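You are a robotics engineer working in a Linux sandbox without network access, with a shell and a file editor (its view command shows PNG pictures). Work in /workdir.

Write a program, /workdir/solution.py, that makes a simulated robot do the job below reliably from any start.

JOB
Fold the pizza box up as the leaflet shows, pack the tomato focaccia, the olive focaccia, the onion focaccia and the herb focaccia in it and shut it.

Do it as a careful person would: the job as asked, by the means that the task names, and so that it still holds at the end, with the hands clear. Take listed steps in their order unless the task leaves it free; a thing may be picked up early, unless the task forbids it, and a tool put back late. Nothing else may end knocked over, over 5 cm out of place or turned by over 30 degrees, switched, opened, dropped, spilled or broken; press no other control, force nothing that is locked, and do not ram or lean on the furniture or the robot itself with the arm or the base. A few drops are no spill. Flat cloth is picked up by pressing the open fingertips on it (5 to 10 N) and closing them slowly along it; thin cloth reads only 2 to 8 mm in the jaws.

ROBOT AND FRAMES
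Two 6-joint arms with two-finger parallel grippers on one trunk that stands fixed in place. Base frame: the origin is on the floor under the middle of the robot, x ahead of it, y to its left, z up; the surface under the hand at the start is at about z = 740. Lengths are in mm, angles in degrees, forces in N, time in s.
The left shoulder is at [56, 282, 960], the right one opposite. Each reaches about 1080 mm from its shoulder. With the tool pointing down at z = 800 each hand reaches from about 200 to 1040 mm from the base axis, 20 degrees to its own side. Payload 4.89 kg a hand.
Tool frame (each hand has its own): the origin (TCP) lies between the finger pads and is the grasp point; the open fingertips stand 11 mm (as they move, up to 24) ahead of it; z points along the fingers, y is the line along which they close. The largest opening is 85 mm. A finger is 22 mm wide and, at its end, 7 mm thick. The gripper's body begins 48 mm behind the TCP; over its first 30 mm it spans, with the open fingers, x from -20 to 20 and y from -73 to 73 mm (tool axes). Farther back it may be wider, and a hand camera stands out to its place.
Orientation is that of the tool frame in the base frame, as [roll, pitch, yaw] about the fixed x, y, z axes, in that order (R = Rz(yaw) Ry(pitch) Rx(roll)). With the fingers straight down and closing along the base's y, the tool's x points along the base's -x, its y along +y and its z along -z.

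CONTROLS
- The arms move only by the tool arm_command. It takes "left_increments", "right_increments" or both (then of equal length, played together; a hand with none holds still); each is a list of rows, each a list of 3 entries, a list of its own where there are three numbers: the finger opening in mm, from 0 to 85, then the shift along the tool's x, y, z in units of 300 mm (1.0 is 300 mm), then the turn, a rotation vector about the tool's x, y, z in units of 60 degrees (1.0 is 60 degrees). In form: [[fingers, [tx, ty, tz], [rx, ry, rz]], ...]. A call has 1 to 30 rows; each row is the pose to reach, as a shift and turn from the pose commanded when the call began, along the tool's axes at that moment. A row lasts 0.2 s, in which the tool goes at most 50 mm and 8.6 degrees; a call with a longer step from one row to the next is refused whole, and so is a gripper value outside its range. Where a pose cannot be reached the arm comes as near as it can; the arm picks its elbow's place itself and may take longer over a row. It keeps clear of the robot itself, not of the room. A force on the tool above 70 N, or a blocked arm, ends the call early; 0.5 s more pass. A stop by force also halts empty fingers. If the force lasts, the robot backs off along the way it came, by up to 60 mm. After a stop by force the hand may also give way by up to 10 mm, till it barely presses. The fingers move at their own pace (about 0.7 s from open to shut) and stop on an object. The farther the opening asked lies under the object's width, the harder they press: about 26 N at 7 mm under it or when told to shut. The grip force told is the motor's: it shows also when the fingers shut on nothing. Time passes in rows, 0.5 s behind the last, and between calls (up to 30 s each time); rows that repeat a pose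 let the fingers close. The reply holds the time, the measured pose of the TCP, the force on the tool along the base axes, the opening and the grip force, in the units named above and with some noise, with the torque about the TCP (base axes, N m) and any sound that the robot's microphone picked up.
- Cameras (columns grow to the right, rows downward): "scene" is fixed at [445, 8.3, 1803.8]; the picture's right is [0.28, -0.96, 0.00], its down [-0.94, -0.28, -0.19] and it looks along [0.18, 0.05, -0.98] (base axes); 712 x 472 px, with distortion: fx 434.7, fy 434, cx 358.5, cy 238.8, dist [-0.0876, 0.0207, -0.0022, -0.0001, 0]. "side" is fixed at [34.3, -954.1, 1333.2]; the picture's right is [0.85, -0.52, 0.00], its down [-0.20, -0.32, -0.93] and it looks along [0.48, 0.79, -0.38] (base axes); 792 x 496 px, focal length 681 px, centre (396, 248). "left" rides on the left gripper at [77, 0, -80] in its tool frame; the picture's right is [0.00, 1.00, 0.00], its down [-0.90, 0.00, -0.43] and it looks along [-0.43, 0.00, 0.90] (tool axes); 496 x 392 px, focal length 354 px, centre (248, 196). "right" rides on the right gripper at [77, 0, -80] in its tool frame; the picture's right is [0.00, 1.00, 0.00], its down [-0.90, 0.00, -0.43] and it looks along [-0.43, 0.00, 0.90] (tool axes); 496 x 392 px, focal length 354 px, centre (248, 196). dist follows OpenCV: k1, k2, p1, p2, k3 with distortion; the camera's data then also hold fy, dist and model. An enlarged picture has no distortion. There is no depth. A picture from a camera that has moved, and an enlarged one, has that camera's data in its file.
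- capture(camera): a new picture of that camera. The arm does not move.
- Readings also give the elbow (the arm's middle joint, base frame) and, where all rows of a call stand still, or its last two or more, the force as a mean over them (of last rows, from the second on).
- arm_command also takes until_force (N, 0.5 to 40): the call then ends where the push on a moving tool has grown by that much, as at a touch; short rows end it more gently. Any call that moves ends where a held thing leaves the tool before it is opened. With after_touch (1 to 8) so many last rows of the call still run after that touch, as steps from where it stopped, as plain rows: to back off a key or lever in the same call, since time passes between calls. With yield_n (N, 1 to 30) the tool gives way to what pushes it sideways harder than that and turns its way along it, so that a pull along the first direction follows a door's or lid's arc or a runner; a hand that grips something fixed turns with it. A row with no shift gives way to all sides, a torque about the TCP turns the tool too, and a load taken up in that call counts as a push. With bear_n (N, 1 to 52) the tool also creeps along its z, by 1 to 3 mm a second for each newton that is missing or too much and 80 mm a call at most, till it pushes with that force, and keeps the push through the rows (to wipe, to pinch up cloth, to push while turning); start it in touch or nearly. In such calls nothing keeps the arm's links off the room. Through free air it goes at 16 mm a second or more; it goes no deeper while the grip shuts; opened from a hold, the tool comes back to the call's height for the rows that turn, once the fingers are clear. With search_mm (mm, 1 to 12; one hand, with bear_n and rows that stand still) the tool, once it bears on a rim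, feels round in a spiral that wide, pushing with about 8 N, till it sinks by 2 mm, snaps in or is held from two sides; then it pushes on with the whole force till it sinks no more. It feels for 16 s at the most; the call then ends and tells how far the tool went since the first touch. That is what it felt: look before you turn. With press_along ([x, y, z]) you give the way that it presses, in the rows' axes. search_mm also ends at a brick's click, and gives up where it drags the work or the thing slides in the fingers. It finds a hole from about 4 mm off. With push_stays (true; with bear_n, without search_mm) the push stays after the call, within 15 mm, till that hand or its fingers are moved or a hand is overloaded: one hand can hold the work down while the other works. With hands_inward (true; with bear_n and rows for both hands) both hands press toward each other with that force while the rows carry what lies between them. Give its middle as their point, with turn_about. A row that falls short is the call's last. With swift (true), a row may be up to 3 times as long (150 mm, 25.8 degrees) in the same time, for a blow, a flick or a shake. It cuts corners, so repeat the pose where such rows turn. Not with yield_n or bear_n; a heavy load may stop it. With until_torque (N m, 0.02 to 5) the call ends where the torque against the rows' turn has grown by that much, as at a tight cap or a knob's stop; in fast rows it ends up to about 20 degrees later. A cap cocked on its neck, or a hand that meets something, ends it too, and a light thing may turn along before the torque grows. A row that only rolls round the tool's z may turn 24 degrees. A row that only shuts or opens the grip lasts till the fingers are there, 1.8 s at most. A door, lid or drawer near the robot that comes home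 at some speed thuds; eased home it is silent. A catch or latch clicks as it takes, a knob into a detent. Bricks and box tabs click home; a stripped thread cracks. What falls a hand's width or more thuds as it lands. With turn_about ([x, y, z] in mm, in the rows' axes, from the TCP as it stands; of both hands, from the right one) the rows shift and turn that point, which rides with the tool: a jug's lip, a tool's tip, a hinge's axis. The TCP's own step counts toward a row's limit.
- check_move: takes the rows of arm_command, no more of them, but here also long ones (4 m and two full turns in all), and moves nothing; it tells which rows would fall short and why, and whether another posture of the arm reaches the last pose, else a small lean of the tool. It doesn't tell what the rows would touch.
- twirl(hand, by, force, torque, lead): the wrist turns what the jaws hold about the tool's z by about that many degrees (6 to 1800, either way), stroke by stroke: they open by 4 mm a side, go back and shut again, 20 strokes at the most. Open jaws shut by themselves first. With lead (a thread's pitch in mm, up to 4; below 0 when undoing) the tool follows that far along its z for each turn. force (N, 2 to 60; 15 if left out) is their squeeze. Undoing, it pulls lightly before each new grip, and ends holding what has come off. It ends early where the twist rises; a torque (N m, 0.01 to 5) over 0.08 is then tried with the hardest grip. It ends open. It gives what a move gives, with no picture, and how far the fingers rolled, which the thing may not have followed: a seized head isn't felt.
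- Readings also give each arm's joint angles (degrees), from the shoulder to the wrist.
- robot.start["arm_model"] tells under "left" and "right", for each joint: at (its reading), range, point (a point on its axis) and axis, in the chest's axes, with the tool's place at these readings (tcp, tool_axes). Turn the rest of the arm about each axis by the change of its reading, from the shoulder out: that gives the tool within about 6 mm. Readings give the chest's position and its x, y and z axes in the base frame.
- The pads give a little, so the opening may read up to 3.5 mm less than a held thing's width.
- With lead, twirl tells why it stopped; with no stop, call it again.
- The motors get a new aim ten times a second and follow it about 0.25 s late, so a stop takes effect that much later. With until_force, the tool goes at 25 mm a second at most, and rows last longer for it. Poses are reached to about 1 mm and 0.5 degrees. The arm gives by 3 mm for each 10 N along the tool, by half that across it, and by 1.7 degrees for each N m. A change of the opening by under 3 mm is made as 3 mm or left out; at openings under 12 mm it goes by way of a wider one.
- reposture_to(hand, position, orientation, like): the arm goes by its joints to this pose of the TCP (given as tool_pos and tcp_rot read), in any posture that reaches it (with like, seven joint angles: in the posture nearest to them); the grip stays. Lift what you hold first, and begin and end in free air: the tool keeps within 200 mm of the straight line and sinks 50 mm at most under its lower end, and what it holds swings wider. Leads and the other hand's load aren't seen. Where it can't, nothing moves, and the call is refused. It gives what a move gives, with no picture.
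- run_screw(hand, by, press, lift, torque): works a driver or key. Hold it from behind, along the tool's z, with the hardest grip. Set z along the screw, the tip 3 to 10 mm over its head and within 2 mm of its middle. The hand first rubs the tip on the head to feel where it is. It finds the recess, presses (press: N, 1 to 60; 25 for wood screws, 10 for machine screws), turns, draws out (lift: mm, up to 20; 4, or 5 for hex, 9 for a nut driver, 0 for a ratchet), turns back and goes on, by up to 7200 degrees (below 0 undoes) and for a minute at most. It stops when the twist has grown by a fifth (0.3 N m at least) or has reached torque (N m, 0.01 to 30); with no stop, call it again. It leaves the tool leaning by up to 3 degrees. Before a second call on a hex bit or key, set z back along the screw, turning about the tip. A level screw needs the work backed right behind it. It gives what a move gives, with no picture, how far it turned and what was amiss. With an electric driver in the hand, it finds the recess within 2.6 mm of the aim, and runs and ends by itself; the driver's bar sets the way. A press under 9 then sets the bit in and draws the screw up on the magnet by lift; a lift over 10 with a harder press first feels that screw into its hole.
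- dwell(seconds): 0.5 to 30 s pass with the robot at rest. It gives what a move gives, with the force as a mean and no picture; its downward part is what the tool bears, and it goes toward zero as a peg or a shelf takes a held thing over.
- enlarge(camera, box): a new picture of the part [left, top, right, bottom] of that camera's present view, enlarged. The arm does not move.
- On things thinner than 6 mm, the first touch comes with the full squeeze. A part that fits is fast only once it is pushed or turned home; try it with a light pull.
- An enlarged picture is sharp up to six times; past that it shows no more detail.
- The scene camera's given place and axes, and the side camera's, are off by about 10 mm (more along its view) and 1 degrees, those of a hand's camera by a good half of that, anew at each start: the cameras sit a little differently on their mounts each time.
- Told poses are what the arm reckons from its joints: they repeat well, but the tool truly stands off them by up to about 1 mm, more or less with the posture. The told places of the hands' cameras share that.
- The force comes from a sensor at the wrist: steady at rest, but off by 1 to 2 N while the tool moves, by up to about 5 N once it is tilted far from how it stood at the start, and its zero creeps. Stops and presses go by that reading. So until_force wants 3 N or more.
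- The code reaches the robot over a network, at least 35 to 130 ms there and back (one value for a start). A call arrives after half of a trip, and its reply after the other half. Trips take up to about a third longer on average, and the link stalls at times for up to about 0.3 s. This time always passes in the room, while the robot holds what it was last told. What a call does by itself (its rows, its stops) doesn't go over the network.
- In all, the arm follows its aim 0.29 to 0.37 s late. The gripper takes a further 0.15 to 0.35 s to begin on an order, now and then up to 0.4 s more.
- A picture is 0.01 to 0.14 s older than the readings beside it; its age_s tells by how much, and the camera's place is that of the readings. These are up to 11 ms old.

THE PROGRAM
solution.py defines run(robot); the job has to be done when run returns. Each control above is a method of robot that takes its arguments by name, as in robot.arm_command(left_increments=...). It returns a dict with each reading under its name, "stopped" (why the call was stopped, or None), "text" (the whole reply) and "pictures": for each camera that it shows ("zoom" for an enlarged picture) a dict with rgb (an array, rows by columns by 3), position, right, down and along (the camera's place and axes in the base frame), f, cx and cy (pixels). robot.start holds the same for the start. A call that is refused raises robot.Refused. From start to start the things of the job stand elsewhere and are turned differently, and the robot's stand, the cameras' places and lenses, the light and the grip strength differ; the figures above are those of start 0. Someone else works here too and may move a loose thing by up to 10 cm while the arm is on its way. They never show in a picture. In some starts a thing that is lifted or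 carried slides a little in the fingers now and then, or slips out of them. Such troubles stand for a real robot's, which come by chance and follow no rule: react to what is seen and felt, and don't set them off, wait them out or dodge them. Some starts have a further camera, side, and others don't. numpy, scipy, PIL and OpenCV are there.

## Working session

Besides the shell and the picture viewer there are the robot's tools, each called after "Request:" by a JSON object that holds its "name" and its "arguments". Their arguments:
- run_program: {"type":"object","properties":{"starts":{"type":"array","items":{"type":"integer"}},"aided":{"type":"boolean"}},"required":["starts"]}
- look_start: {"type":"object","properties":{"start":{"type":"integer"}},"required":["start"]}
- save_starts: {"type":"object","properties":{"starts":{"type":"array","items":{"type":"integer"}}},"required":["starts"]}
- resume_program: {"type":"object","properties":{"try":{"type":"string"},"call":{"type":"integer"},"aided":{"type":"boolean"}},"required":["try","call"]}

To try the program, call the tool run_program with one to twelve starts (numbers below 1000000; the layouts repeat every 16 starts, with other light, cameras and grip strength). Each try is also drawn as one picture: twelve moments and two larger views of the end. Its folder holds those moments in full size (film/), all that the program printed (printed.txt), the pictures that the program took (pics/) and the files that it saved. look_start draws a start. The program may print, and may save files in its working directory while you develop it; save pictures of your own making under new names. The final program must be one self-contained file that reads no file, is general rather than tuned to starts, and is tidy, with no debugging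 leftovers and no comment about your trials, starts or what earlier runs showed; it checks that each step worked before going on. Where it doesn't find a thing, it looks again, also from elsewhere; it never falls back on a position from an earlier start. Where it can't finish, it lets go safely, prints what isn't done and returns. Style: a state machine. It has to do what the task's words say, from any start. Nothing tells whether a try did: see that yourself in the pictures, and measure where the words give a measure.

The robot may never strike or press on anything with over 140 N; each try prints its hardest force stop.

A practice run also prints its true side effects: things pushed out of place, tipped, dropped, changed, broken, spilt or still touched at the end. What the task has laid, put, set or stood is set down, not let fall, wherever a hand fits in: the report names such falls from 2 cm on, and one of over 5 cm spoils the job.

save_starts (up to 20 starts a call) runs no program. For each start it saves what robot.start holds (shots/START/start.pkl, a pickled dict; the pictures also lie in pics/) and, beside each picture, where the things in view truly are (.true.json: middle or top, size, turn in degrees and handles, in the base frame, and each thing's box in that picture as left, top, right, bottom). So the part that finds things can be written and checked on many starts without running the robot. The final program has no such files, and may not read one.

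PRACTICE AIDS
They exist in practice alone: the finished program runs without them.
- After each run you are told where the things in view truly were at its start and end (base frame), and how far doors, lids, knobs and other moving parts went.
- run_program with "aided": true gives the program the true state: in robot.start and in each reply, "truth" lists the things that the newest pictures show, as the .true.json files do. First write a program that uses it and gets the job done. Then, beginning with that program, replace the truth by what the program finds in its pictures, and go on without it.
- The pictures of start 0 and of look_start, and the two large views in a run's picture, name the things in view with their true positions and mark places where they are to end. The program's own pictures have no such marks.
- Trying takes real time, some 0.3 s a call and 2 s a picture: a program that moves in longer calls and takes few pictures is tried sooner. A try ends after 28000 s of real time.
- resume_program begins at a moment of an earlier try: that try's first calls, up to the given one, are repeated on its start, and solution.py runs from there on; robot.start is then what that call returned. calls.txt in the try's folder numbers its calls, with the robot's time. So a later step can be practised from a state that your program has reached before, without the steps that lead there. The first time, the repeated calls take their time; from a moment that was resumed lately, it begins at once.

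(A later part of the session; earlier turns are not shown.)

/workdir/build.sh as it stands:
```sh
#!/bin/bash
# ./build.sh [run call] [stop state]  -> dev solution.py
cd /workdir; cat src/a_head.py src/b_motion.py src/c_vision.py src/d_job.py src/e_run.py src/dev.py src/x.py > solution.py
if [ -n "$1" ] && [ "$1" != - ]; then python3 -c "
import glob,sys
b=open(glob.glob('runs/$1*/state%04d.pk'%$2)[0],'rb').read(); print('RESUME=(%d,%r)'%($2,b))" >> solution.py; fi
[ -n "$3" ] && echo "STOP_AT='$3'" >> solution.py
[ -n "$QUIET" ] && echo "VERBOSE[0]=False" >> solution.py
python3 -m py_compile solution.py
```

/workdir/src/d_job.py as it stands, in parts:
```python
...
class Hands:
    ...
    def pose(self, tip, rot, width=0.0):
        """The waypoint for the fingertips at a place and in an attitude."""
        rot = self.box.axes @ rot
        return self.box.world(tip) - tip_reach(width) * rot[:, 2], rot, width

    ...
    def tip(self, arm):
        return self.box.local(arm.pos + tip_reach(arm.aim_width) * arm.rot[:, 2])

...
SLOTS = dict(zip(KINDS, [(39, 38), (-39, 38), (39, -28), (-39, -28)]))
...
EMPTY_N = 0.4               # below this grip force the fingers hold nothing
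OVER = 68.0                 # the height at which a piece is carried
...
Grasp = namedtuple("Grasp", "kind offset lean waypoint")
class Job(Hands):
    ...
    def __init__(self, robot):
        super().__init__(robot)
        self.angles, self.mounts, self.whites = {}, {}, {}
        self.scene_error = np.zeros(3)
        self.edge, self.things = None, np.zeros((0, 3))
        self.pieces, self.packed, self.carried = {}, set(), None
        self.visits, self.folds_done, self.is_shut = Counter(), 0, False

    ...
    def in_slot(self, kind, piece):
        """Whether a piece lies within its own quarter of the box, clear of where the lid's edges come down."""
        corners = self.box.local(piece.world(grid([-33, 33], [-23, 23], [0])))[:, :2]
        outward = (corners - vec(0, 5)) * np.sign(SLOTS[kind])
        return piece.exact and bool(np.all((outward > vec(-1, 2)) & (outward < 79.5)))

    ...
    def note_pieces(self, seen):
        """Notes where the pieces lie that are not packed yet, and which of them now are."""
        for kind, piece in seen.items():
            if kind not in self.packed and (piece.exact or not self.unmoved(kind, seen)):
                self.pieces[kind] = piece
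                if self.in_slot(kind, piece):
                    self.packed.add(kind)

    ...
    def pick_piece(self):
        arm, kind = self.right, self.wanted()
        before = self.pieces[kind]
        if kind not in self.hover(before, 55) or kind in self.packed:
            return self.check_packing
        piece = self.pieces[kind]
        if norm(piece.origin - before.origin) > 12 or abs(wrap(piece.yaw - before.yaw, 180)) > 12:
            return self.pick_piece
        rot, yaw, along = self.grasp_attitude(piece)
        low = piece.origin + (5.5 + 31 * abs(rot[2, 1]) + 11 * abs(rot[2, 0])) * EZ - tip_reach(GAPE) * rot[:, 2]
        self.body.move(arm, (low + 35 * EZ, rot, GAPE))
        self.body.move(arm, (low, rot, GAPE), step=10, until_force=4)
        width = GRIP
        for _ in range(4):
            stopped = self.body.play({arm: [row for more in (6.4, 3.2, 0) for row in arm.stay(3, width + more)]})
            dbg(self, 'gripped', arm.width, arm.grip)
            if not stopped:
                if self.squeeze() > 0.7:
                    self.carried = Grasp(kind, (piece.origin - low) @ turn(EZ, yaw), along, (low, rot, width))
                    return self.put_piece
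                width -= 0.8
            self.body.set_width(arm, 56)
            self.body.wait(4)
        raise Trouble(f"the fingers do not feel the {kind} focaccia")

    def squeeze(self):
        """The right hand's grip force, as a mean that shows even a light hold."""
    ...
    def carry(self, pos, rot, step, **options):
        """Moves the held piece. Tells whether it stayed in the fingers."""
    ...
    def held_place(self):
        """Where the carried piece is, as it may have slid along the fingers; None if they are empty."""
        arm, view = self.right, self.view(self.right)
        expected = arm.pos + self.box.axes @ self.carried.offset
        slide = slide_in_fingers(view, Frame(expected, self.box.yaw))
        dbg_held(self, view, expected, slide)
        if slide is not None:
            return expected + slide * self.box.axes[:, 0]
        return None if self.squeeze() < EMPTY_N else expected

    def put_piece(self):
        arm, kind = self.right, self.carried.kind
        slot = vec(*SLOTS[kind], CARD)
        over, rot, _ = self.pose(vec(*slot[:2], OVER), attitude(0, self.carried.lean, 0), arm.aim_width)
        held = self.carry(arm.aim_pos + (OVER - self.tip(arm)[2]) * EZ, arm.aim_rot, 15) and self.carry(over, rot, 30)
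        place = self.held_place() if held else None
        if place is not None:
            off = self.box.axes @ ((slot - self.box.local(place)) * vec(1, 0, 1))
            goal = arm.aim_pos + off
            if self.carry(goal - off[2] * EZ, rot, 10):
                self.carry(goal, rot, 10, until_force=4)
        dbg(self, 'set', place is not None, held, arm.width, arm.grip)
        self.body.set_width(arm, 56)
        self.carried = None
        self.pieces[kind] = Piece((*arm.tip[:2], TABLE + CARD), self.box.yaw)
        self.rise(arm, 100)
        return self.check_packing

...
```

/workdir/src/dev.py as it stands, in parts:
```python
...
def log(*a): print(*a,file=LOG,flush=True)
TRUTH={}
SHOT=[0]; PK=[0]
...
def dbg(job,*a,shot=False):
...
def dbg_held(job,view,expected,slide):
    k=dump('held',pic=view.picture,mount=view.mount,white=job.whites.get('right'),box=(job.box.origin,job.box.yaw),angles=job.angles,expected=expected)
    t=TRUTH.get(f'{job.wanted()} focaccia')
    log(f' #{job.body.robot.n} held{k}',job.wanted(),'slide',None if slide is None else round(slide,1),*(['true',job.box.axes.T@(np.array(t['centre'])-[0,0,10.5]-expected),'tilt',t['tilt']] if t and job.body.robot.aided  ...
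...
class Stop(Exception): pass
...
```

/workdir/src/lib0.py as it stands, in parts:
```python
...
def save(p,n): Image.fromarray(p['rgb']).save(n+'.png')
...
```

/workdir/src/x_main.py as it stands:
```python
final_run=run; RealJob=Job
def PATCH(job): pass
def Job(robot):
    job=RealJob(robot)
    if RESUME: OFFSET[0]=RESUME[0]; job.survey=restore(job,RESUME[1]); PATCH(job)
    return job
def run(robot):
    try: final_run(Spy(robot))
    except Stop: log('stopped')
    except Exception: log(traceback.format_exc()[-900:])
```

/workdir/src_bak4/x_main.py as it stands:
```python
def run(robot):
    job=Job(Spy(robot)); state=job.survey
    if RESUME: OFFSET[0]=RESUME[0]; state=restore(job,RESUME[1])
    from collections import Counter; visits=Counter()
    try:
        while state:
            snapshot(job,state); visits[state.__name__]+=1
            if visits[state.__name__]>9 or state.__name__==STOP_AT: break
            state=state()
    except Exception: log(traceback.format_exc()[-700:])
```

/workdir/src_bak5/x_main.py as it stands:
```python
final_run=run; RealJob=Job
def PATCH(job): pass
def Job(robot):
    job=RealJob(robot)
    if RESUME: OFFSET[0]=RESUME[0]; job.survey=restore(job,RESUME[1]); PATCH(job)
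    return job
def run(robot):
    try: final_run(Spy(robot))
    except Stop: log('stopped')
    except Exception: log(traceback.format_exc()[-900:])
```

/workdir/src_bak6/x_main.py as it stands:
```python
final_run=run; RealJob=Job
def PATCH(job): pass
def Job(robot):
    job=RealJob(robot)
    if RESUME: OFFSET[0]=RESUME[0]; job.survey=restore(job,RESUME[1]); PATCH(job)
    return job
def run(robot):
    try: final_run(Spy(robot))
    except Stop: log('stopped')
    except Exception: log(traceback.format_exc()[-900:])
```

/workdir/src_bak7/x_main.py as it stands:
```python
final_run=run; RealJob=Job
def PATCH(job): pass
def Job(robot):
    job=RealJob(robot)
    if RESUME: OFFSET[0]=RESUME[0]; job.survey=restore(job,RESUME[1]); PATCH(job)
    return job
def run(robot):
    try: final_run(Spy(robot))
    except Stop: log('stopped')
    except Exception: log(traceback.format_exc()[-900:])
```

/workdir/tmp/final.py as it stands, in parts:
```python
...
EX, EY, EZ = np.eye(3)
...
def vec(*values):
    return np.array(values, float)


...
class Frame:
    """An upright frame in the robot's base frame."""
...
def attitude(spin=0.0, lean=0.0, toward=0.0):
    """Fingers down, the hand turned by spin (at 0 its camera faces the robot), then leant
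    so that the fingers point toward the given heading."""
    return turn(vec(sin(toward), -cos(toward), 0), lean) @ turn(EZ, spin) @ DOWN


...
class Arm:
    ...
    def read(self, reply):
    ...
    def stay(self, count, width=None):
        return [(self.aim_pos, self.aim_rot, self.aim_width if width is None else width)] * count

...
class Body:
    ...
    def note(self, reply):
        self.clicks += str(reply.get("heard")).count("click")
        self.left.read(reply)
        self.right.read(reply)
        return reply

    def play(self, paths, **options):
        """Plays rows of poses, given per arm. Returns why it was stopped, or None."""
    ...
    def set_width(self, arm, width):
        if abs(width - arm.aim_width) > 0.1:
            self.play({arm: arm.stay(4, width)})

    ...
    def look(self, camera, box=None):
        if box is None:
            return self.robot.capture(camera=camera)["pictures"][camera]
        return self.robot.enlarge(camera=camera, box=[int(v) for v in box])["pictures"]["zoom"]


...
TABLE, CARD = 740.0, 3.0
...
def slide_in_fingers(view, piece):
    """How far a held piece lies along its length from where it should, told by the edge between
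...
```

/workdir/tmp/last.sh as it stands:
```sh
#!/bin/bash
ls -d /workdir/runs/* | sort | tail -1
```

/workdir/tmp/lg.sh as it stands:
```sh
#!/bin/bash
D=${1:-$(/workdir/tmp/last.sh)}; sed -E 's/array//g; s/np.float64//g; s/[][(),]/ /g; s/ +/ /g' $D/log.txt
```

```bash
cd /workdir && cat > src/x.py <<'EOF'
def PATCH(job):
    def probe(tag):
        arm=job.right
        p=job.body.look('right'); Image.fromarray(p['rgb']).save(f'probe{SHOT[0]:02d}.png'); SHOT[0]+=1
        t=TRUTH['tomato focaccia']
        log(tag,'t',job.body.robot.t,'tip',job.tip(arm),'rel',np.array(t['centre'])-arm.pos,'tilt',t['tilt'],'w',arm.width,'g',arm.grip,'F',arm.force)
    def put():
        arm,kind=job.right,job.carried.kind
        slot = vec(*SLOTS[kind], CARD)
        over, rot, _ = job.pose(vec(*slot[:2], OVER), attitude(0, job.carried.lean, 0), arm.aim_width)
        probe('start')
        job.carry(arm.aim_pos + (OVER - job.tip(arm)[2]) * EZ, arm.aim_rot, 15); probe('lifted')
        job.carry(over, rot, 30); probe('over')
        for i in range(3):
            job.body.play({arm:arm.stay(1)}); probe('stay')
        raise Stop()
    job.survey=put
EOF
QUIET=1 ./build.sh 062_start1635 277
```

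```text
(no output)
```

Request:
{"name": "resume_program", "arguments": {"try": "062_start1635", "call": 277, "aided": true}}

```text
start 1635: the program crashed; ended at 593 s after 0 calls; force stops 0; side effects: focaccia is still touched; picture: runs/063_start1635/film.png
truly, at the start (base frame, mm): pizza box middle [750.0, 148.0, 741.0], turned 5.0 degrees; tomato focaccia middle [744.0, -224.0, 760.0], turned -89.0 degrees; pizza box inside top [750.0, 150.0, 743.0], turned 5.0 degrees; olive focaccia middle [824.0, -218.0, 760.0], turned -95.0 degrees; onion focaccia middle [904.0, -229.0, 760.0], turned -89.0 degrees; herb focaccia middle [984.0, -223.0, 760.0], turned -95.0 degrees; pizza box left side middle [635.0, 138.0, 741.0], turned to 0.0 degrees (shut 90.0, open 0.0); pizza box left front ear middle [647.0, 16.0, 741.0], turned to -0.0 degrees (shut 90.0, open 0.0); pizza box left back ear middle [624.0, 257.0, 741.0], turned to 0.0 degrees (shut 90.0, open 0.0); focaccia board middle [864.0, -224.0, 745.0], turned -92.0 degrees; pizza box front wall middle [761.0, 28.0, 741.0], turned to -0.0 degrees (shut 90.0, open 0.0); pizza box wall top middle [764.0, 1.0, 741.0], turned to -0.0 degrees (shut 90.0, open 0.0); pizza box back wall middle [739.0, 269.0, 741.0], turned to -0.0 degrees (shut 90.0, open 0.0); pizza box inner wall middle [766.0, -26.0, 741.0], turned to 0.0 degrees (shut 90.0, open 0.0); pizza box left lid wing middle [623.0, 377.0, 741.0], turned to 0.0 degrees (shut 90.0, open 0.0); pizza box right side middle [865.0, 159.0, 741.0], turned to 0.0 degrees (shut 90.0, open 0.0)
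truly, at the end (base frame, mm): pizza box middle [701.0, 109.0, 741.0], turned 0.0 degrees; tomato focaccia middle [744.0, -223.0, 760.0], turned -89.0 degrees; pizza box inside top [701.0, 111.0, 743.0], turned 0.0 degrees; olive focaccia middle [824.0, -218.0, 760.0], turned -95.0 degrees; onion focaccia middle [904.0, -229.0, 760.0], turned -89.0 degrees; herb focaccia middle [984.0, -223.0, 760.0], turned -95.0 degrees; focaccia board middle [864.0, -224.0, 745.0], turned -92.0 degrees; pizza box lid flap middle [702.0, 393.0, 894.0], turned to 59.9 degrees (shut 90.0, open 0.0); pizza box lid middle [702.0, 320.0, 822.0], turned to -0.8 degrees (shut 90.0, open 0.0); pizza box right lid wing middle [788.0, 312.0, 839.0], turned to 93.6 degrees (shut 90.0, open 0.0); pizza box left lid wing middle [615.0, 312.0, 839.0], turned to 89.6 degrees (shut 90.0, open 0.0); pizza box front wall middle [701.0, 13.0, 766.0], turned to 89.4 degrees (shut 90.0, open 0.0); pizza box right front ear middle [764.0, 16.0, 766.0], turned to 89.6 degrees (shut 90.0, open 0.0); pizza box wall top middle [701.0, 16.0, 790.0], turned to 87.7 degrees (shut 90.0, open 0.0); pizza box inner wall middle [701.0, 20.0, 766.0], turned to 91.5 degrees (shut 90.0, open 0.0); pizza box left front ear middle [638.0, 16.0, 766.0], turned to 89.6 degrees (shut 90.0, open 0.0)
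truly, parts that move: pizza box left side turns from 90 (shut) to 0 (open) degrees: 0 at the start, 0 to 139.7 on the way, 89.1 at the end; pizza box left front ear turns from 90 (shut) to 0 (open) degrees: -0 at the start, -10.8 to 142 on the way, 89.6 at the end; pizza box left back ear turns from 90 (shut) to 0 (open) degrees: 0 at the start, -10.8 to 149.2 on the way, 88.3 at the end; pizza box front wall turns from 90 (shut) to 0 (open) degrees: -0 at the start, -0 to 91.4 on the way, 89.4 at the end; pizza box wall top turns from 90 (shut) to 0 (open) degrees: -0 at the start, -0 to 87.8 on the way, 87.7 at the end; pizza box back wall turns from 90 (shut) to 0 (open) degrees: -0 at the start, -0.4 to 89.9 on the way, 35.8 at the end; pizza box inner wall turns from 90 (shut) to 0 (open) degrees: 0 at the start, 0 to 122.1 on the way, 91.5 at the end; pizza box left lid wing turns from 90 (shut) to 0 (open) degrees: 0 at the start, -0.3 to 156.3 on the way, 89.6 at the end
Traceback (most recent call last):
  File "solution.py", line 1473, in run
    dbg_state(job, state)
    ~~~~~~~~~^^^^^^^^^^^^
  File "solution.py", line 1591, in dbg_state
    snapshot(job,state)
    ~~~~~~~~^^^^^^^^^^^
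  File "solution.py", line 1572, in snapshot
    n=job.body.robot.n+OFFSET[0]
      ~~~~~~~~~~~~~~~~^~~~~~~~~~
TypeError: unsupported operand type(s) for +: 'function' and 'int'
```

```bash
cd /workdir && tmp/lg.sh | cut -c1-220
```

```text
(no output)
```

```bash
cd /workdir && cat src/x_main.py src/x.py > tmp/x && mv tmp/x src/x.py && QUIET=1 ./build.sh 062_start1635 277
```

```text
(no output)
```

Request:
{"name": "resume_program", "arguments": {"try": "062_start1635", "call": 277, "aided": true}}

```text
start 1635: the program ran to its end; ended at 603 s after 11 calls; force stops 0; side effects: focaccia was dropped, not set down; tomato focaccia was let fall 6 cm into its place; picture: runs/064_start1635/film.png
truly, at the start (base frame, mm): pizza box middle [750.0, 148.0, 741.0], turned 5.0 degrees; tomato focaccia middle [744.0, -224.0, 760.0], turned -89.0 degrees; pizza box inside top [750.0, 150.0, 743.0], turned 5.0 degrees; olive focaccia middle [824.0, -218.0, 760.0], turned -95.0 degrees; onion focaccia middle [904.0, -229.0, 760.0], turned -89.0 degrees; herb focaccia middle [984.0, -223.0, 760.0], turned -95.0 degrees; pizza box left side middle [635.0, 138.0, 741.0], turned to 0.0 degrees (shut 90.0, open 0.0); pizza box left front ear middle [647.0, 16.0, 741.0], turned to -0.0 degrees (shut 90.0, open 0.0); pizza box left back ear middle [624.0, 257.0, 741.0], turned to 0.0 degrees (shut 90.0, open 0.0); focaccia board middle [864.0, -224.0, 745.0], turned -92.0 degrees; pizza box front wall middle [761.0, 28.0, 741.0], turned to -0.0 degrees (shut 90.0, open 0.0); pizza box wall top middle [764.0, 1.0, 741.0], turned to -0.0 degrees (shut 90.0, open 0.0); pizza box back wall middle [739.0, 269.0, 741.0], turned to -0.0 degrees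 (shut 90.0, open 0.0); pizza box inner wall middle [766.0, -26.0, 741.0], turned to 0.0 degrees (shut 90.0, open 0.0); pizza box left lid wing middle [623.0, 377.0, 741.0], turned to 0.0 degrees (shut 90.0, open 0.0); pizza box right side middle [865.0, 159.0, 741.0], turned to 0.0 degrees (shut 90.0, open 0.0)
truly, at the end (base frame, mm): pizza box middle [701.0, 110.0, 741.0], turned 0.0 degrees; tomato focaccia middle [743.0, 147.0, 753.0], turned 179.0 degrees; pizza box inside top [701.0, 111.0, 743.0], turned 0.0 degrees; olive focaccia middle [824.0, -218.0, 760.0], turned -95.0 degrees; onion focaccia middle [904.0, -229.0, 760.0], turned -89.0 degrees; herb focaccia middle [984.0, -223.0, 760.0], turned -95.0 degrees; pizza box right back ear middle [766.0, 204.0, 766.0], turned to 87.5 degrees (shut 90.0, open 0.0); pizza box right side middle [793.0, 109.0, 766.0], turned to 89.1 degrees (shut 90.0, open 0.0); pizza box back wall middle [702.0, 226.0, 756.0], turned to 35.8 degrees (shut 90.0, open 0.0); pizza box lid flap middle [702.0, 393.0, 894.0], turned to 59.9 degrees (shut 90.0, open 0.0); pizza box left back ear middle [637.0, 204.0, 766.0], turned to 88.2 degrees (shut 90.0, open 0.0); pizza box wall top middle [701.0, 16.0, 790.0], turned to 87.7 degrees (shut 90.0, open 0.0); pizza box inner wall middle [701.0, 20.0, 766.0], turned to 91.5 degrees (shut 90.0, open 0.0); pizza box left side middle [609.0, 110.0, 766.0], turned to 89.1 degrees (shut 90.0, open 0.0); pizza box right lid wing middle [788.0, 312.0, 839.0], turned to 93.6 degrees (shut 90.0, open 0.0); pizza box lid middle [702.0, 320.0, 822.0], turned to -0.8 degrees (shut 90.0, open 0.0)
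truly, parts that move: pizza box left side turns from 90 (shut) to 0 (open) degrees: 0 at the start, 0 to 89.1 on the way, 89.1 at the end; pizza box left front ear turns from 90 (shut) to 0 (open) degrees: -0 at the start, -0 to -0 on the way, -0 at the end; pizza box left back ear turns from 90 (shut) to 0 (open) degrees: 0 at the start, 0 to 88.2 on the way, 88.2 at the end; pizza box front wall turns from 90 (shut) to 0 (open) degrees: -0 at the start, -0 to 89.4 on the way, 89.4 at the end; pizza box wall top turns from 90 (shut) to 0 (open) degrees: -0 at the start, -0 to 87.7 on the way, 87.7 at the end; pizza box back wall turns from 90 (shut) to 0 (open) degrees: -0 at the start, -0 to 35.8 on the way, 35.8 at the end; pizza box inner wall turns from 90 (shut) to 0 (open) degrees: 0 at the start, 0 to 91.5 on the way, 91.5 at the end; pizza box left lid wing turns from 90 (shut) to 0 (open) degrees: 0 at the start, 0 to 89.6 on the way, 89.6 at the end
```

```bash
cd /workdir && tmp/lg.sh | cut -c1-220
```

```text
== put @277 t=593
start t 593.1 tip 46.1 -335.6 11.1 rel 0.3 2.8 -12.5 tilt 0 w 46.4 g 1.0 F 0.1 0.2 0.7 
lifted t 594.9 tip 45.6 -335.7 67.9 rel 0.8 2.9 -12.3 tilt 0 w 46.4 g 1.1 F 0.9 0.7 0.1 
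over t 599.1 tip 38.1 37.7 69.3 rel 4. -0.5 -77.7 tilt 0 w 45.6 g 0.1 F 1.3 0.3 0.1 
stay t 600.3 tip 38.2 37.6 69.4 rel 3.9 -0.4 -77.8 tilt 0 w 45.6 g 0.0 F 1. 0.3 0.1 
stay t 601.5 tip 38.2 37.6 69.3 rel 3.9 -0.4 -77.7 tilt 0 w 45.6 g 0.0 F 1. 0.3 0.3 
stay t 602.7 tip 38.2 37.6 69.3 rel 3.9 -0.4 -77.7 tilt 0 w 45.6 g 0.2 F 0.9 0.5 0.3 
stopped
```

```bash
cd /workdir && cp src/x_main.py src/x.py && cat >> src/x.py <<'EOF'
def PATCH(job):
    def probe(tag):
        arm=job.right
        p=job.body.look('right'); Image.fromarray(p['rgb']).save(f'probe{SHOT[0]:02d}.png'); SHOT[0]+=1
        t=TRUTH['tomato focaccia']
        log(tag,'t',job.body.robot.t,'tip',job.tip(arm),'rel',arm.rot.T@(np.array(t['centre'])-arm.pos),'tilt',t['tilt'],'w',arm.width,'g',arm.grip)
    def put():
        arm,kind=job.right,job.carried.kind
        slot = vec(*SLOTS[kind], CARD)
        over, rot, _ = job.pose(vec(*slot[:2], OVER), attitude(0, job.carried.lean, 0), arm.aim_width)
        probe('start')
        job.carry(arm.aim_pos + (OVER - job.tip(arm)[2]) * EZ, arm.aim_rot, 15); probe('lifted')
        rows=arm.rows([(over,rot,arm.aim_width)],30); log(len(rows))
        for i in range(0,len(rows),3):
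            job.body.play({arm:rows[i:i+3]}); probe(f'row{i}')
        for i in range(2):
            job.body.play({arm:arm.stay(1)}); probe('stay')
        raise Stop()
    job.survey=put
EOF
QUIET=1 ./build.sh 062_start1635 277
```

```text
(no output)
```

Request:
{"name": "resume_program", "arguments": {"try": "062_start1635", "call": 277, "aided": true}}

```text
start 1635: the program ran to its end; ended at 607 s after 17 calls; force stops 0; side effects: focaccia was dropped, not set down; tomato focaccia was let fall 6 cm into its place; picture: runs/065_start1635/film.png
truly, at the start (base frame, mm): pizza box middle [750.0, 148.0, 741.0], turned 5.0 degrees; tomato focaccia middle [744.0, -224.0, 760.0], turned -89.0 degrees; pizza box inside top [750.0, 150.0, 743.0], turned 5.0 degrees; olive focaccia middle [824.0, -218.0, 760.0], turned -95.0 degrees; onion focaccia middle [904.0, -229.0, 760.0], turned -89.0 degrees; herb focaccia middle [984.0, -223.0, 760.0], turned -95.0 degrees; pizza box left side middle [635.0, 138.0, 741.0], turned to 0.0 degrees (shut 90.0, open 0.0); pizza box left front ear middle [647.0, 16.0, 741.0], turned to -0.0 degrees (shut 90.0, open 0.0); pizza box left back ear middle [624.0, 257.0, 741.0], turned to 0.0 degrees (shut 90.0, open 0.0); focaccia board middle [864.0, -224.0, 745.0], turned -92.0 degrees; pizza box front wall middle [761.0, 28.0, 741.0], turned to -0.0 degrees (shut 90.0, open 0.0); pizza box wall top middle [764.0, 1.0, 741.0], turned to -0.0 degrees (shut 90.0, open 0.0); pizza box back wall middle [739.0, 269.0, 741.0], turned to -0.0 degrees (shut 90.0, open 0.0); pizza box inner wall middle [766.0, -26.0, 741.0], turned to 0.0 degrees (shut 90.0, open 0.0); pizza box left lid wing middle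 [623.0, 377.0, 741.0], turned to 0.0 degrees (shut 90.0, open 0.0); pizza box right side middle [865.0, 159.0, 741.0], turned to 0.0 degrees (shut 90.0, open 0.0)
truly, at the end (base frame, mm): pizza box middle [701.0, 109.0, 741.0], turned 0.0 degrees; tomato focaccia middle [745.0, 118.0, 753.0], turned -174.0 degrees; pizza box inside top [701.0, 111.0, 743.0], turned 0.0 degrees; olive focaccia middle [824.0, -218.0, 760.0], turned -95.0 degrees; onion focaccia middle [904.0, -229.0, 760.0], turned -89.0 degrees; herb focaccia middle [984.0, -223.0, 760.0], turned -95.0 degrees; pizza box right back ear middle [767.0, 204.0, 766.0], turned to 87.6 degrees (shut 90.0, open 0.0); pizza box right side middle [793.0, 109.0, 766.0], turned to 89.1 degrees (shut 90.0, open 0.0); pizza box back wall middle [702.0, 226.0, 756.0], turned to 35.8 degrees (shut 90.0, open 0.0); pizza box lid flap middle [702.0, 393.0, 894.0], turned to 59.9 degrees (shut 90.0, open 0.0); pizza box left back ear middle [637.0, 204.0, 766.0], turned to 88.3 degrees (shut 90.0, open 0.0); pizza box wall top middle [701.0, 16.0, 790.0], turned to 87.7 degrees (shut 90.0, open 0.0); pizza box inner wall middle [701.0, 20.0, 766.0], turned to 91.5 degrees (shut 90.0, open 0.0); pizza box left side middle [609.0, 110.0, 766.0], turned to 89.1 degrees (shut 90.0, open 0.0); pizza box right lid wing middle [788.0, 312.0, 839.0], turned to 93.6 degrees (shut 90.0, open 0.0); pizza box lid middle [702.0, 320.0, 822.0], turned to -0.8 degrees (shut 90.0, open 0.0)
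truly, parts that move: pizza box left side turns from 90 (shut) to 0 (open) degrees: 0 at the start, 0 to 89.1 on the way, 89.1 at the end; pizza box left front ear turns from 90 (shut) to 0 (open) degrees: -0 at the start, -0 to -0 on the way, -0 at the end; pizza box left back ear turns from 90 (shut) to 0 (open) degrees: 0 at the start, 0 to 88.3 on the way, 88.3 at the end; pizza box front wall turns from 90 (shut) to 0 (open) degrees: -0 at the start, -0 to 89.4 on the way, 89.4 at the end; pizza box wall top turns from 90 (shut) to 0 (open) degrees: -0 at the start, -0 to 87.7 on the way, 87.7 at the end; pizza box back wall turns from 90 (shut) to 0 (open) degrees: -0 at the start, -0 to 35.8 on the way, 35.8 at the end; pizza box inner wall turns from 90 (shut) to 0 (open) degrees: 0 at the start, 0 to 91.5 on the way, 91.5 at the end; pizza box left lid wing turns from 90 (shut) to 0 (open) degrees: 0 at the start, 0 to 89.6 on the way, 89.6 at the end
```

```bash
cd /workdir && tmp/lg.sh | cut -c1-220
```

```text
== put @277 t=593
start t 593.1 tip 46.1 -335.6 11.1 rel -2.8 -0.4 12.5 tilt 0 w 46.4 g 1.0
lifted t 594.9 tip 45.6 -335.7 68. rel -2.9 -0.9 12.4 tilt 0 w 46.4 g 1.1
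13
row0 t 597.4 tip 44.4 -249.5 68.8 rel -3. -0.2 12.2 tilt 0 w 46.4 g 0.6
row3 t 599.0 tip 42.5 -163.9 69.4 rel -3.7 -1.2 12.8 tilt 0 w 46.4 g 1.0
row6 t 600.6 tip 40.8 -77.4 68.8 rel -4.1 -1.4 12.2 tilt 0 w 46.4 g 1.3
row9 t 602.8 tip 39.9 8.6 68.3 rel -4.3 -0.9 16.7 tilt 0 w 40.8 g 9.9
row12 t 604.0 tip 38.6 38.1 68.8 rel -5.7 -29.7 77.3 tilt 0 w 45.6 g 0.1
stay t 605.2 tip 38.7 37.8 68.8 rel -5.6 -29.4 77.2 tilt 0 w 45.6 g 0.1
stay t 606.5 tip 38.7 37.8 68.8 rel -5.6 -29.4 77.2 tilt 0 w 45.6 g 0.2
stopped
```

```bash
cd /workdir && cp src/x_main.py src/x.py && cat >> src/x.py <<'EOF'
def PATCH(job):
    def probe(tag):
        arm=job.right
        r=job.body.note(job.body.robot.capture(camera='right'))
        t=TRUTH['tomato focaccia']
        log(tag,'t',job.body.robot.t,'tip',job.tip(arm),'rel',arm.rot.T@(np.array(t['centre'])-arm.pos),'tilt',t['tilt'],'w',arm.width,'g',arm.grip)
    def put():
        arm,kind=job.right,job.carried.kind
        slot = vec(*SLOTS[kind], CARD)
        over, rot, _ = job.pose(vec(*slot[:2], OVER), attitude(0, job.carried.lean, 0), arm.aim_width)
        job.carry(arm.aim_pos + (OVER - job.tip(arm)[2]) * EZ, arm.aim_rot, 15); probe('lifted')
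        rows=arm.rows([(over,rot,arm.aim_width)],30); log(len(rows))
        job.body.play({arm:rows[:8]}); probe('row8')
        for i in range(8,len(rows)):
            job.body.play({arm:rows[i:i+1]}); log('w',arm.width,arm.grip)
            for k in range(3 if i>9 else 1): probe(f'row{i}')
        raise Stop()
    job.survey=put
EOF
QUIET=1 ./build.sh 062_start1635 277
```

```text
(no output)
```

Request:
{"name": "resume_program", "arguments": {"try": "062_start1635", "call": 277, "aided": true}}

```text
start 1635: the program ran to its end; ended at 595 s after 2 calls; force stops 0; side effects: focaccia is still touched; picture: runs/066_start1635/film.png
truly, at the start (base frame, mm): pizza box middle [750.0, 148.0, 741.0], turned 5.0 degrees; tomato focaccia middle [744.0, -224.0, 760.0], turned -89.0 degrees; pizza box inside top [750.0, 150.0, 743.0], turned 5.0 degrees; olive focaccia middle [824.0, -218.0, 760.0], turned -95.0 degrees; onion focaccia middle [904.0, -229.0, 760.0], turned -89.0 degrees; herb focaccia middle [984.0, -223.0, 760.0], turned -95.0 degrees; pizza box left side middle [635.0, 138.0, 741.0], turned to 0.0 degrees (shut 90.0, open 0.0); pizza box left front ear middle [647.0, 16.0, 741.0], turned to -0.0 degrees (shut 90.0, open 0.0); pizza box left back ear middle [624.0, 257.0, 741.0], turned to 0.0 degrees (shut 90.0, open 0.0); focaccia board middle [864.0, -224.0, 745.0], turned -92.0 degrees; pizza box front wall middle [761.0, 28.0, 741.0], turned to -0.0 degrees (shut 90.0, open 0.0); pizza box wall top middle [764.0, 1.0, 741.0], turned to -0.0 degrees (shut 90.0, open 0.0); pizza box back wall middle [739.0, 269.0, 741.0], turned to -0.0 degrees (shut 90.0, open 0.0); pizza box inner wall middle [766.0, -26.0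, 741.0], turned to 0.0 degrees (shut 90.0, open 0.0); pizza box left lid wing middle [623.0, 377.0, 741.0], turned to 0.0 degrees (shut 90.0, open 0.0); pizza box right side middle [865.0, 159.0, 741.0], turned to 0.0 degrees (shut 90.0, open 0.0)
truly, at the end (base frame, mm): pizza box middle [701.0, 109.0, 741.0], turned 0.0 degrees; tomato focaccia middle [744.0, -223.0, 818.0], turned -89.0 degrees; pizza box inside top [701.0, 111.0, 743.0], turned 0.0 degrees; olive focaccia middle [824.0, -218.0, 760.0], turned -95.0 degrees; onion focaccia middle [904.0, -229.0, 760.0], turned -89.0 degrees; herb focaccia middle [984.0, -223.0, 760.0], turned -95.0 degrees; pizza box lid flap middle [702.0, 393.0, 894.0], turned to 59.9 degrees (shut 90.0, open 0.0); focaccia board middle [864.0, -224.0, 745.0], turned -92.0 degrees; pizza box lid middle [702.0, 320.0, 822.0], turned to -0.8 degrees (shut 90.0, open 0.0); pizza box right lid wing middle [788.0, 312.0, 839.0], turned to 93.6 degrees (shut 90.0, open 0.0); pizza box left lid wing middle [615.0, 312.0, 839.0], turned to 89.6 degrees (shut 90.0, open 0.0); pizza box wall top middle [701.0, 16.0, 790.0], turned to 87.7 degrees (shut 90.0, open 0.0); pizza box front wall middle [701.0, 13.0, 766.0], turned to 89.4 degrees (shut 90.0, open 0.0); pizza box inner wall middle [701.0, 20.0, 766.0], turned to 91.5 degrees (shut 90.0, open 0.0); pizza box back wall middle [702.0, 226.0, 756.0], turned to 35.8 degrees (shut 90.0, open 0.0); pizza box right side middle [793.0, 109.0, 766.0], turned to 89.1 degrees (shut 90.0, open 0.0)
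truly, parts that move: pizza box left side turns from 90 (shut) to 0 (open) degrees: 0 at the start, 0 to 0 on the way, 0 at the end; pizza box left front ear turns from 90 (shut) to 0 (open) degrees: -0 at the start, -0 to -0 on the way, -0 at the end; pizza box left back ear turns from 90 (shut) to 0 (open) degrees: 0 at the start, 0 to 0 on the way, 0 at the end; pizza box front wall turns from 90 (shut) to 0 (open) degrees: -0 at the start, -0 to 89.4 on the way, 89.4 at the end; pizza box wall top turns from 90 (shut) to 0 (open) degrees: -0 at the start, -0 to 87.7 on the way, 87.7 at the end; pizza box back wall turns from 90 (shut) to 0 (open) degrees: -0 at the start, -0 to 35.8 on the way, 35.8 at the end; pizza box inner wall turns from 90 (shut) to 0 (open) degrees: 0 at the start, 0 to 91.5 on the way, 91.5 at the end; pizza box left lid wing turns from 90 (shut) to 0 (open) degrees: 0 at the start, 0 to 89.6 on the way, 89.6 at the end
```

```bash
cd /workdir && tmp/lg.sh | cut -c1-220
```

```text
== put @277 t=593
Traceback most recent call last :
 File "solution.py" line 1605 in run
 try: final_run Spy robot 
 ~~~~~~~~~^^^^^^^^^^^^
 File "solution.py" line 1474 in run
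 state = state 
 File "solution.py" line 1618 in put
 job.carry arm.aim_pos + OVER - job.tip arm 2 * EZ arm.aim_rot 15 ; probe 'lifted' 
 ~~~~~^^^^^^^^^^
 File "solution.py" line 1611 in probe
 r=job.body.note job.body.robot.capture camera='right' 
 File "solution.py" line 224 in note
 self.left.read reply 
 ~~~~~~~~~~~~~~^^^^^^^
 File "solution.py" line 114 in read
 self.pos = vec *reply s + "_tool_pos" 
 ~~~~~^^^^^^^^^^^^^^^^^
KeyError: 'left_tool_pos'
```

```bash
cd /workdir && grep -h ' held[0-9]' runs/062_*/log.txt runs/055_*/log.txt | grep -v 1635 | sed -E 's/[][(),]/ /g; s/ +/ /g' | awk '{printf "%s:%s/%s,%s,%s(%s) ", substr($3,1,2),$5,$7,$8,$9,$11} END{print ""}' | fold -w 220; grep -h ' feel ' runs/062_*/log.txt | awk '{printf "%s ",$3}'; echo; grep -h ' set ' runs/062_*/log.txt | awk '{printf "%s/%s ",$5,$6}'; echo; grep -c 'left the tool' runs/062_*/log.txt runs/055_*/log.txt | tr '\n' ' '
```

```text
to:1.0/0.8,0.2,-0.1(0) ol:-2.0/-2.7,0.8,-0.8(0) on:1.5/1.4,-0.1,0.2(0) he:1.0/1.2,0.1,-0.7(0) to:1.5/2.3,-0.1,-0.9(0) ol:3.0/2.8,0.2,0.(0) on:2.0/1.7,0.3,0.8(0) he:2.0/1.6,0.,0.3(0) to:-17.0/4.5,-1.6,-64.2(0) to:-17.0/4.
9,-1.,-63.8(0) to:-16.5/5.6,0.2,-62.8(0) to:-17.0/4.8,-0.4,-64.7(0) to:-17.0/4.7,-0.3,-63.5(0) to:-17.0/5.1,-0.8,-63.4(0) to:-17.0/5.7,-0.5,-63.7(0) to:-17.0/5.5,-0.4,-64.1(0) to:-17.0/5.2,-0.1,-63.5(0) to:-17.0/4.8,-0.,
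-63.6(0) to:3.5/5.2,-0.3,0.3(0) ol:2.0/2.6,0.1,-0.3(0) on:1.5/2.4,-0.3,0.(0) he:1.5/3.1,0.3,-0.2(0) to:2.5/3.2,-0.3,0.4(0) ol:1.0/2.9,-0.3,-0.4(1) on:2.5/4.8,-0.3,-0.(0) he:1.0/7.7,-3.5,-1.6(7) to:2.5/4.1,-0.1,-0.4(0) ol
:2.0/2.,0.3,-0.5(0) on:1.5/2.,0.4,-0.(0) he:2.5/3.5,0.1,-0.8(0) to:4.0/4.,-0.8,-0.7(0) ol:3.5/2.4,-0.8,-0.9(0) on:3.5/2.7,-0.2,-0.9(0) he:4.0/4.6,-0.,-0.2(0) to:2.5/2.4,-0.3,0.7(0) ol:2.0/2.9,0.2,-0.7(0) on:-0.5/1.9,0.4,
-5.5(1) he:2.0/2.8,0.4,-0.5(0) to:-2.5/0.9,-0.2,-7.2(1) ol:2.0/1.5,0.4,-0.1(0) on:1.5/0.2,0.6,0.2(0) he:1.5/1.2,0.8,-0.5(0) to:2.0/3.8,-0.2,-0.7(0) ol:1.0/4.5,-0.1,-5.6(3) on:1.0/2.4,-0.5,-0.2(1) he:1.5/3.2,-0.7,-0.2(0) 
to:2.5/2.,-0.2,0.4(0) ol:2.5/2.1,-0.2,-0.6(0) on:3.0/2.7,-0.2,0.4(0) he:3.5/2.4,-0.,-0.3(0) to:2.5/2.1,0.2,0.4(0) ol:2.0/1.1,-0.1,-0.4(0) on:2.5/2.,0.8,0.5(0) he:0.5/0.5,-0.2,-0.4(0) to:1.5/3.7,0.7,-1.1(1) ol:2.0/3.7,0.3
,-0.5(0) on:2.5/4.2,-0.,-0.7(0) he:2.0/3.6,0.3,-0.5(0) to:2.0/2.5,-0.1,-0.9(0) ol:0.0/2.2,0.2,-7.(1) on:2.5/2.5,-0.,-0.8(0) he:3.0/3.2,-0.5,-0.3(0) to:2.5/2.2,-0.1,-0.3(0) ol:1.5/1.4,-0.3,-0.6(0) on:1.5/1.6,0.2,-0.6(0) h
e:2.5/2.3,-0.3,-0.4(0) 
1.0 1.1 1.2 1.0 1.2 0.9 1.1 1.2 1.1 0.9 1.3 1.3 1.3 1.8 2.8 2.2 2.2 1.3 2.2 1.2 1.2 1.4 1.3 1.6 1.4 1.4 1.2 1.2 1.2 0.9 1.2 
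46.1/1.1 46.1/1.3 46.1/0.8 46.1/0.5 45.8/1.0 45.8/1.2 45.8/0.9 45.8/1.3 45.6/1.3 46.0/1.6 46.0/1.3 46.0/1.3 44.8/1.3 43.3/2.6 44.4/2.1 45.1/1.2 44.9/2.1 46.0/0.7 46.0/0.8 46.0/1.3 46.0/1.0 45.5/1.9 46.0/1.2 45.5/1.1 45.9/1.0 45.9/1.6 45.6/0.8 45.6/1.2 
runs/062_start1600/log.txt:1 runs/062_start1617/log.txt:4 runs/062_start1635/log.txt:1 runs/062_start1652/log.txt:4 runs/062_start1669/log.txt:3 runs/062_start1686/log.txt:3 runs/062_start1703/log.txt:4 runs/062_start1722/log.txt:2 runs/062_start1741/log.txt:2 runs/062_start1752/log.txt:2 runs/055_start18/log.txt:4 runs/055_start24/log.txt:4 runs/055_start25/log.txt:3 runs/055_start27/log.txt:1 runs/055_start28/log.txt:2 runs/055_start30/log.txt:5 runs/055_start31/log.txt:2 
```

```bash
cd /workdir && cp src/x_main.py src/x.py && python3 - <<'EOF'
p='src/d_job.py'; s=open(p).read()
def rep(a,b):
    global s
    assert s.count(a)==1,(a,s.count(a)); s=s.replace(a,b)
rep("""        arm, view = self.right, self.view(self.right)
        expected = arm.pos + self.box.axes @ self.carried.offset
        slide = slide_in_fingers(view, Frame(expected, self.box.yaw))
        dbg_held(self, view, expected, slide)
        if slide is not None:
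            return expected + slide * self.box.axes[:, 0]
        return None if self.squeeze() < EMPTY_N else expected
""","""        if self.squeeze() < EMPTY_N:
            return None
        expected, view = self.right.pos + self.box.axes @ self.carried.offset, self.view(self.right)
        slide = slide_in_fingers(view, Frame(expected, self.box.yaw))
        dbg_held(self, view, expected, slide)
        return expected + (slide or 0.0) * self.box.axes[:, 0]
""")
rep("""            if self.carry(goal - off[2] * EZ, rot, 10):
                self.carry(goal, rot, 10, until_force=4)
        dbg(self, 'set', place is not None, held, arm.width, arm.grip)
""","""            held = self.carry(goal - off[2] * EZ, rot, 10) and self.carry(goal, rot, 10, until_force=4)
        dbg(self, 'set', place is not None, held, arm.width, arm.grip)
        if held and place is not None:
            self.laid.add(kind)
        else:
            print(f"The {kind} focaccia has slipped out of the fingers.")
""")
rep("""                if self.in_slot(kind, piece):
""","""                if kind in self.laid and self.in_slot(kind, piece):
""")
rep("""        self.pieces, self.packed, self.carried = {}, set(), None
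""","""        self.pieces, self.laid, self.packed, self.carried = {}, set(), set(), None
""")
rep("""                    self.carried = Grasp(""","""                    self.laid.discard(kind)
                    self.carried = Grasp(""")
open(p,'w').write(s)
EOF
QUIET=1 ./build.sh 062_start1635 277 shut
```

```text
(no output)
```

Request:
{"name": "resume_program", "arguments": {"try": "062_start1635", "call": 277, "aided": true}}

```text
start 1635: the program ran to its end; ended at 877 s after 207 calls; force stops 0; side effects: tomato focaccia was let fall 5 cm into its place; picture: runs/067_start1635/film.png
truly, at the start (base frame, mm): pizza box middle [750.0, 148.0, 741.0], turned 5.0 degrees; tomato focaccia middle [744.0, -224.0, 760.0], turned -89.0 degrees; pizza box inside top [750.0, 150.0, 743.0], turned 5.0 degrees; olive focaccia middle [824.0, -218.0, 760.0], turned -95.0 degrees; onion focaccia middle [904.0, -229.0, 760.0], turned -89.0 degrees; herb focaccia middle [984.0, -223.0, 760.0], turned -95.0 degrees; pizza box left side middle [635.0, 138.0, 741.0], turned to 0.0 degrees (shut 90.0, open 0.0); pizza box left front ear middle [647.0, 16.0, 741.0], turned to -0.0 degrees (shut 90.0, open 0.0); pizza box left back ear middle [624.0, 257.0, 741.0], turned to 0.0 degrees (shut 90.0, open 0.0); focaccia board middle [864.0, -224.0, 745.0], turned -92.0 degrees; pizza box front wall middle [761.0, 28.0, 741.0], turned to -0.0 degrees (shut 90.0, open 0.0); pizza box wall top middle [764.0, 1.0, 741.0], turned to -0.0 degrees (shut 90.0, open 0.0); pizza box back wall middle [739.0, 269.0, 741.0], turned to -0.0 degrees (shut 90.0, open 0.0); pizza box inner wall middle [766.0, -26.0, 741.0], turned to 0.0 degrees (shut 90.0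, open 0.0); pizza box left lid wing middle [623.0, 377.0, 741.0], turned to 0.0 degrees (shut 90.0, open 0.0); pizza box right side middle [865.0, 159.0, 741.0], turned to 0.0 degrees (shut 90.0, open 0.0)
truly, at the end (base frame, mm): pizza box middle [701.0, 109.0, 741.0], turned 0.0 degrees; tomato focaccia middle [730.0, 63.0, 767.0], turned -158.0 degrees; pizza box inside top [701.0, 111.0, 743.0], turned 0.0 degrees; olive focaccia middle [824.0, -218.0, 760.0], turned -95.0 degrees; onion focaccia middle [904.0, -229.0, 760.0], turned -89.0 degrees; herb focaccia middle [984.0, -223.0, 760.0], turned -95.0 degrees; pizza box left lid wing middle [615.0, 312.0, 839.0], turned to 89.6 degrees (shut 90.0, open 0.0); pizza box lid flap middle [702.0, 393.0, 894.0], turned to 59.9 degrees (shut 90.0, open 0.0); pizza box lid middle [702.0, 320.0, 822.0], turned to -0.9 degrees (shut 90.0, open 0.0); pizza box left back ear middle [637.0, 204.0, 766.0], turned to 88.3 degrees (shut 90.0, open 0.0)
truly, parts that move: pizza box left side turns from 90 (shut) to 0 (open) degrees: 0 at the start, 0 to 89.1 on the way, 89.1 at the end; pizza box left front ear turns from 90 (shut) to 0 (open) degrees: -0 at the start, -0 to 89.6 on the way, 89.6 at the end; pizza box left back ear turns from 90 (shut) to 0 (open) degrees: 0 at the start, 0 to 88.3 on the way, 88.3 at the end; pizza box front wall turns from 90 (shut) to 0 (open) degrees: -0 at the start, -0 to 89.4 on the way, 89.4 at the end; pizza box wall top turns from 90 (shut) to 0 (open) degrees: -0 at the start, -0 to 87.7 on the way, 87.7 at the end; pizza box back wall turns from 90 (shut) to 0 (open) degrees: -0 at the start, -0 to 35.8 on the way, 35.8 at the end; pizza box inner wall turns from 90 (shut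) to 0 (open) degrees: 0 at the start, 0 to 91.5 on the way, 91.5 at the end; pizza box left lid wing turns from 90 (shut) to 0 (open) degrees: 0 at the start, 0 to 89.6 on the way, 89.6 at the end
The tomato focaccia has slipped out of the fingers.
find_piece: the tomato focaccia is not to be seen
find_piece: the tomato focaccia is not to be seen
find_piece: the tomato focaccia is not to be seen
find_piece: the tomato focaccia is not to be seen
find_piece: the tomato focaccia is not to be seen
find_piece: the tomato focaccia is not to be seen
find_piece: the tomato focaccia is not to be seen
find_piece: the tomato focaccia is not to be seen
find_piece: the tomato focaccia is not to be seen
find_piece: the tomato focaccia is not to be seen
Not done: packing the tomato focaccia, packing the olive focaccia, packing the onion focaccia, packing the herb focaccia, shutting the lid
```

```bash
cd /workdir && tmp/lg.sh | head -32 | cut -c1-200
```

```text
== put_piece @277 t=593
 #8 feel 0.1 | FL=60 fW=94 nW=90 FW=89 WT=88 IW=92 BW=36 fS=89 fB=88 nB=88 nS=89 | R 38.7 37.8 69.8 F 0.4 0. 0.8 
 #8 set False True 45.6 0.1 | | R 38.7 37.8 69.8 F 0.4 0. 0.8 
== check_packing @287 t=608
 #14 see0 169 0.95 moved 0.1 -0.7 -0.0 err -0.3 0.5 -0.5 | 
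 #14 pcs1
== find_piece @291 t=614
 #17 pcs2
 #23 pcs3 olive 821.5 -217.7 750. 85 err -2.5 0.3 0.5 0 tilt 0 ; onion 902. -228.8 750. 91 err -2. 0.2 0.5 0 tilt 0 ; herb 979.6 -223. 750. 85 err -4.4 -0. 0.5 0 tilt 0 ;
 #26 pcs4 onion 901.8 -228. 750. 91 err -2.2 1. 0.5 0 tilt 0 ; herb 981.7 -222.7 750. 85 err -2.3 0.3 0.5 0 tilt 0 ;
 #29 pcs5 herb 981.1 -221.8 750. 85 err -2.9 1.2 0.5 0 tilt 0 ;
 #32 pcs6
 TROUBLE the tomato focaccia is not to be seen 'find_piece:1325' 
 #32 trouble | nF=90 | R 0.9 0.4 98.6 F 0.8 0.1 -0.3 
== check_packing @310 t=639
 #36 see7 172 0.98 moved -0. 0.1 0.0 err -0.3 0.6 -0.5 | 
 #36 pcs8
== find_piece @313 t=644
 #42 pcs9 olive 821.8 -217.3 750. 85 err -2.2 0.7 0.5 0 tilt 0 ; onion 902.2 -228.5 750. 91 err -1.8 0.5 0.5 0 tilt 0 ; herb 980.4 -222.8 750. 85 err -3.6 0.2 0.5 0 tilt 0 ;
 #45 pcs10 onion 901.9 -228. 750. 91 err -2.1 1. 0.5 0 tilt 0 ; herb 982. -222.6 750. 85 err -2. 0.4 0.5 0 tilt 0 ;
 #48 pcs11 herb 981. -222. 750. 85 err -3. 1. 0.5 0 tilt 0 ;
 #51 pcs12
 TROUBLE the tomato focaccia is not to be seen 'find_piece:1325' 
 #51 trouble | | R -0.8 -0.7 99.9 F 0.5 0.4 0.5 
== check_packing @329 t=666
 #55 see13 163 0.94 moved -0. 0.1 -0.0 err -0.3 0.7 -0.5 | 
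 #55 pcs14
== find_piece @332 t=670
 #61 pcs15 olive 821.9 -217.6 750. 85 err -2.1 0.4 0.5 0 tilt 0 ; onion 902.1 -228.5 750. 91 err -1.9 0.5 0.5 0 tilt 0 ; herb 981.3 -223. 750. 85 err -2.7 0. 0.5 0 tilt 0 ;
 #64 pcs16 onion 901.9 -228. 750. 91 err -2.1 1. 0.5 0 tilt 0 ; herb 981.6 -222.6 750. 85 err -2.4 0.4 0.5 0 tilt 0 ;
 #67 pcs17 herb 981.2 -222.2 750. 85 err -2.8 0.8 0.5 0 tilt 0 ;
 #70 pcs18
```

```bash
cd /workdir && tail -2 runs/064_start1635/calls.txt && cp src/x_main.py src/x.py && cat >> src/x.py <<'EOF'
def PATCH(job):
    job.carried=None; job.pieces={}; job.body.set_width(job.right,56); job.survey=job.check_packing
    job.wanted=lambda: None if 'tomato' in job.packed else 'tomato'
EOF
QUIET=1 ./build.sh 062_start1635 277 shut
```

```text
287 602.7 s arm_command
288 602.8 s capture
```

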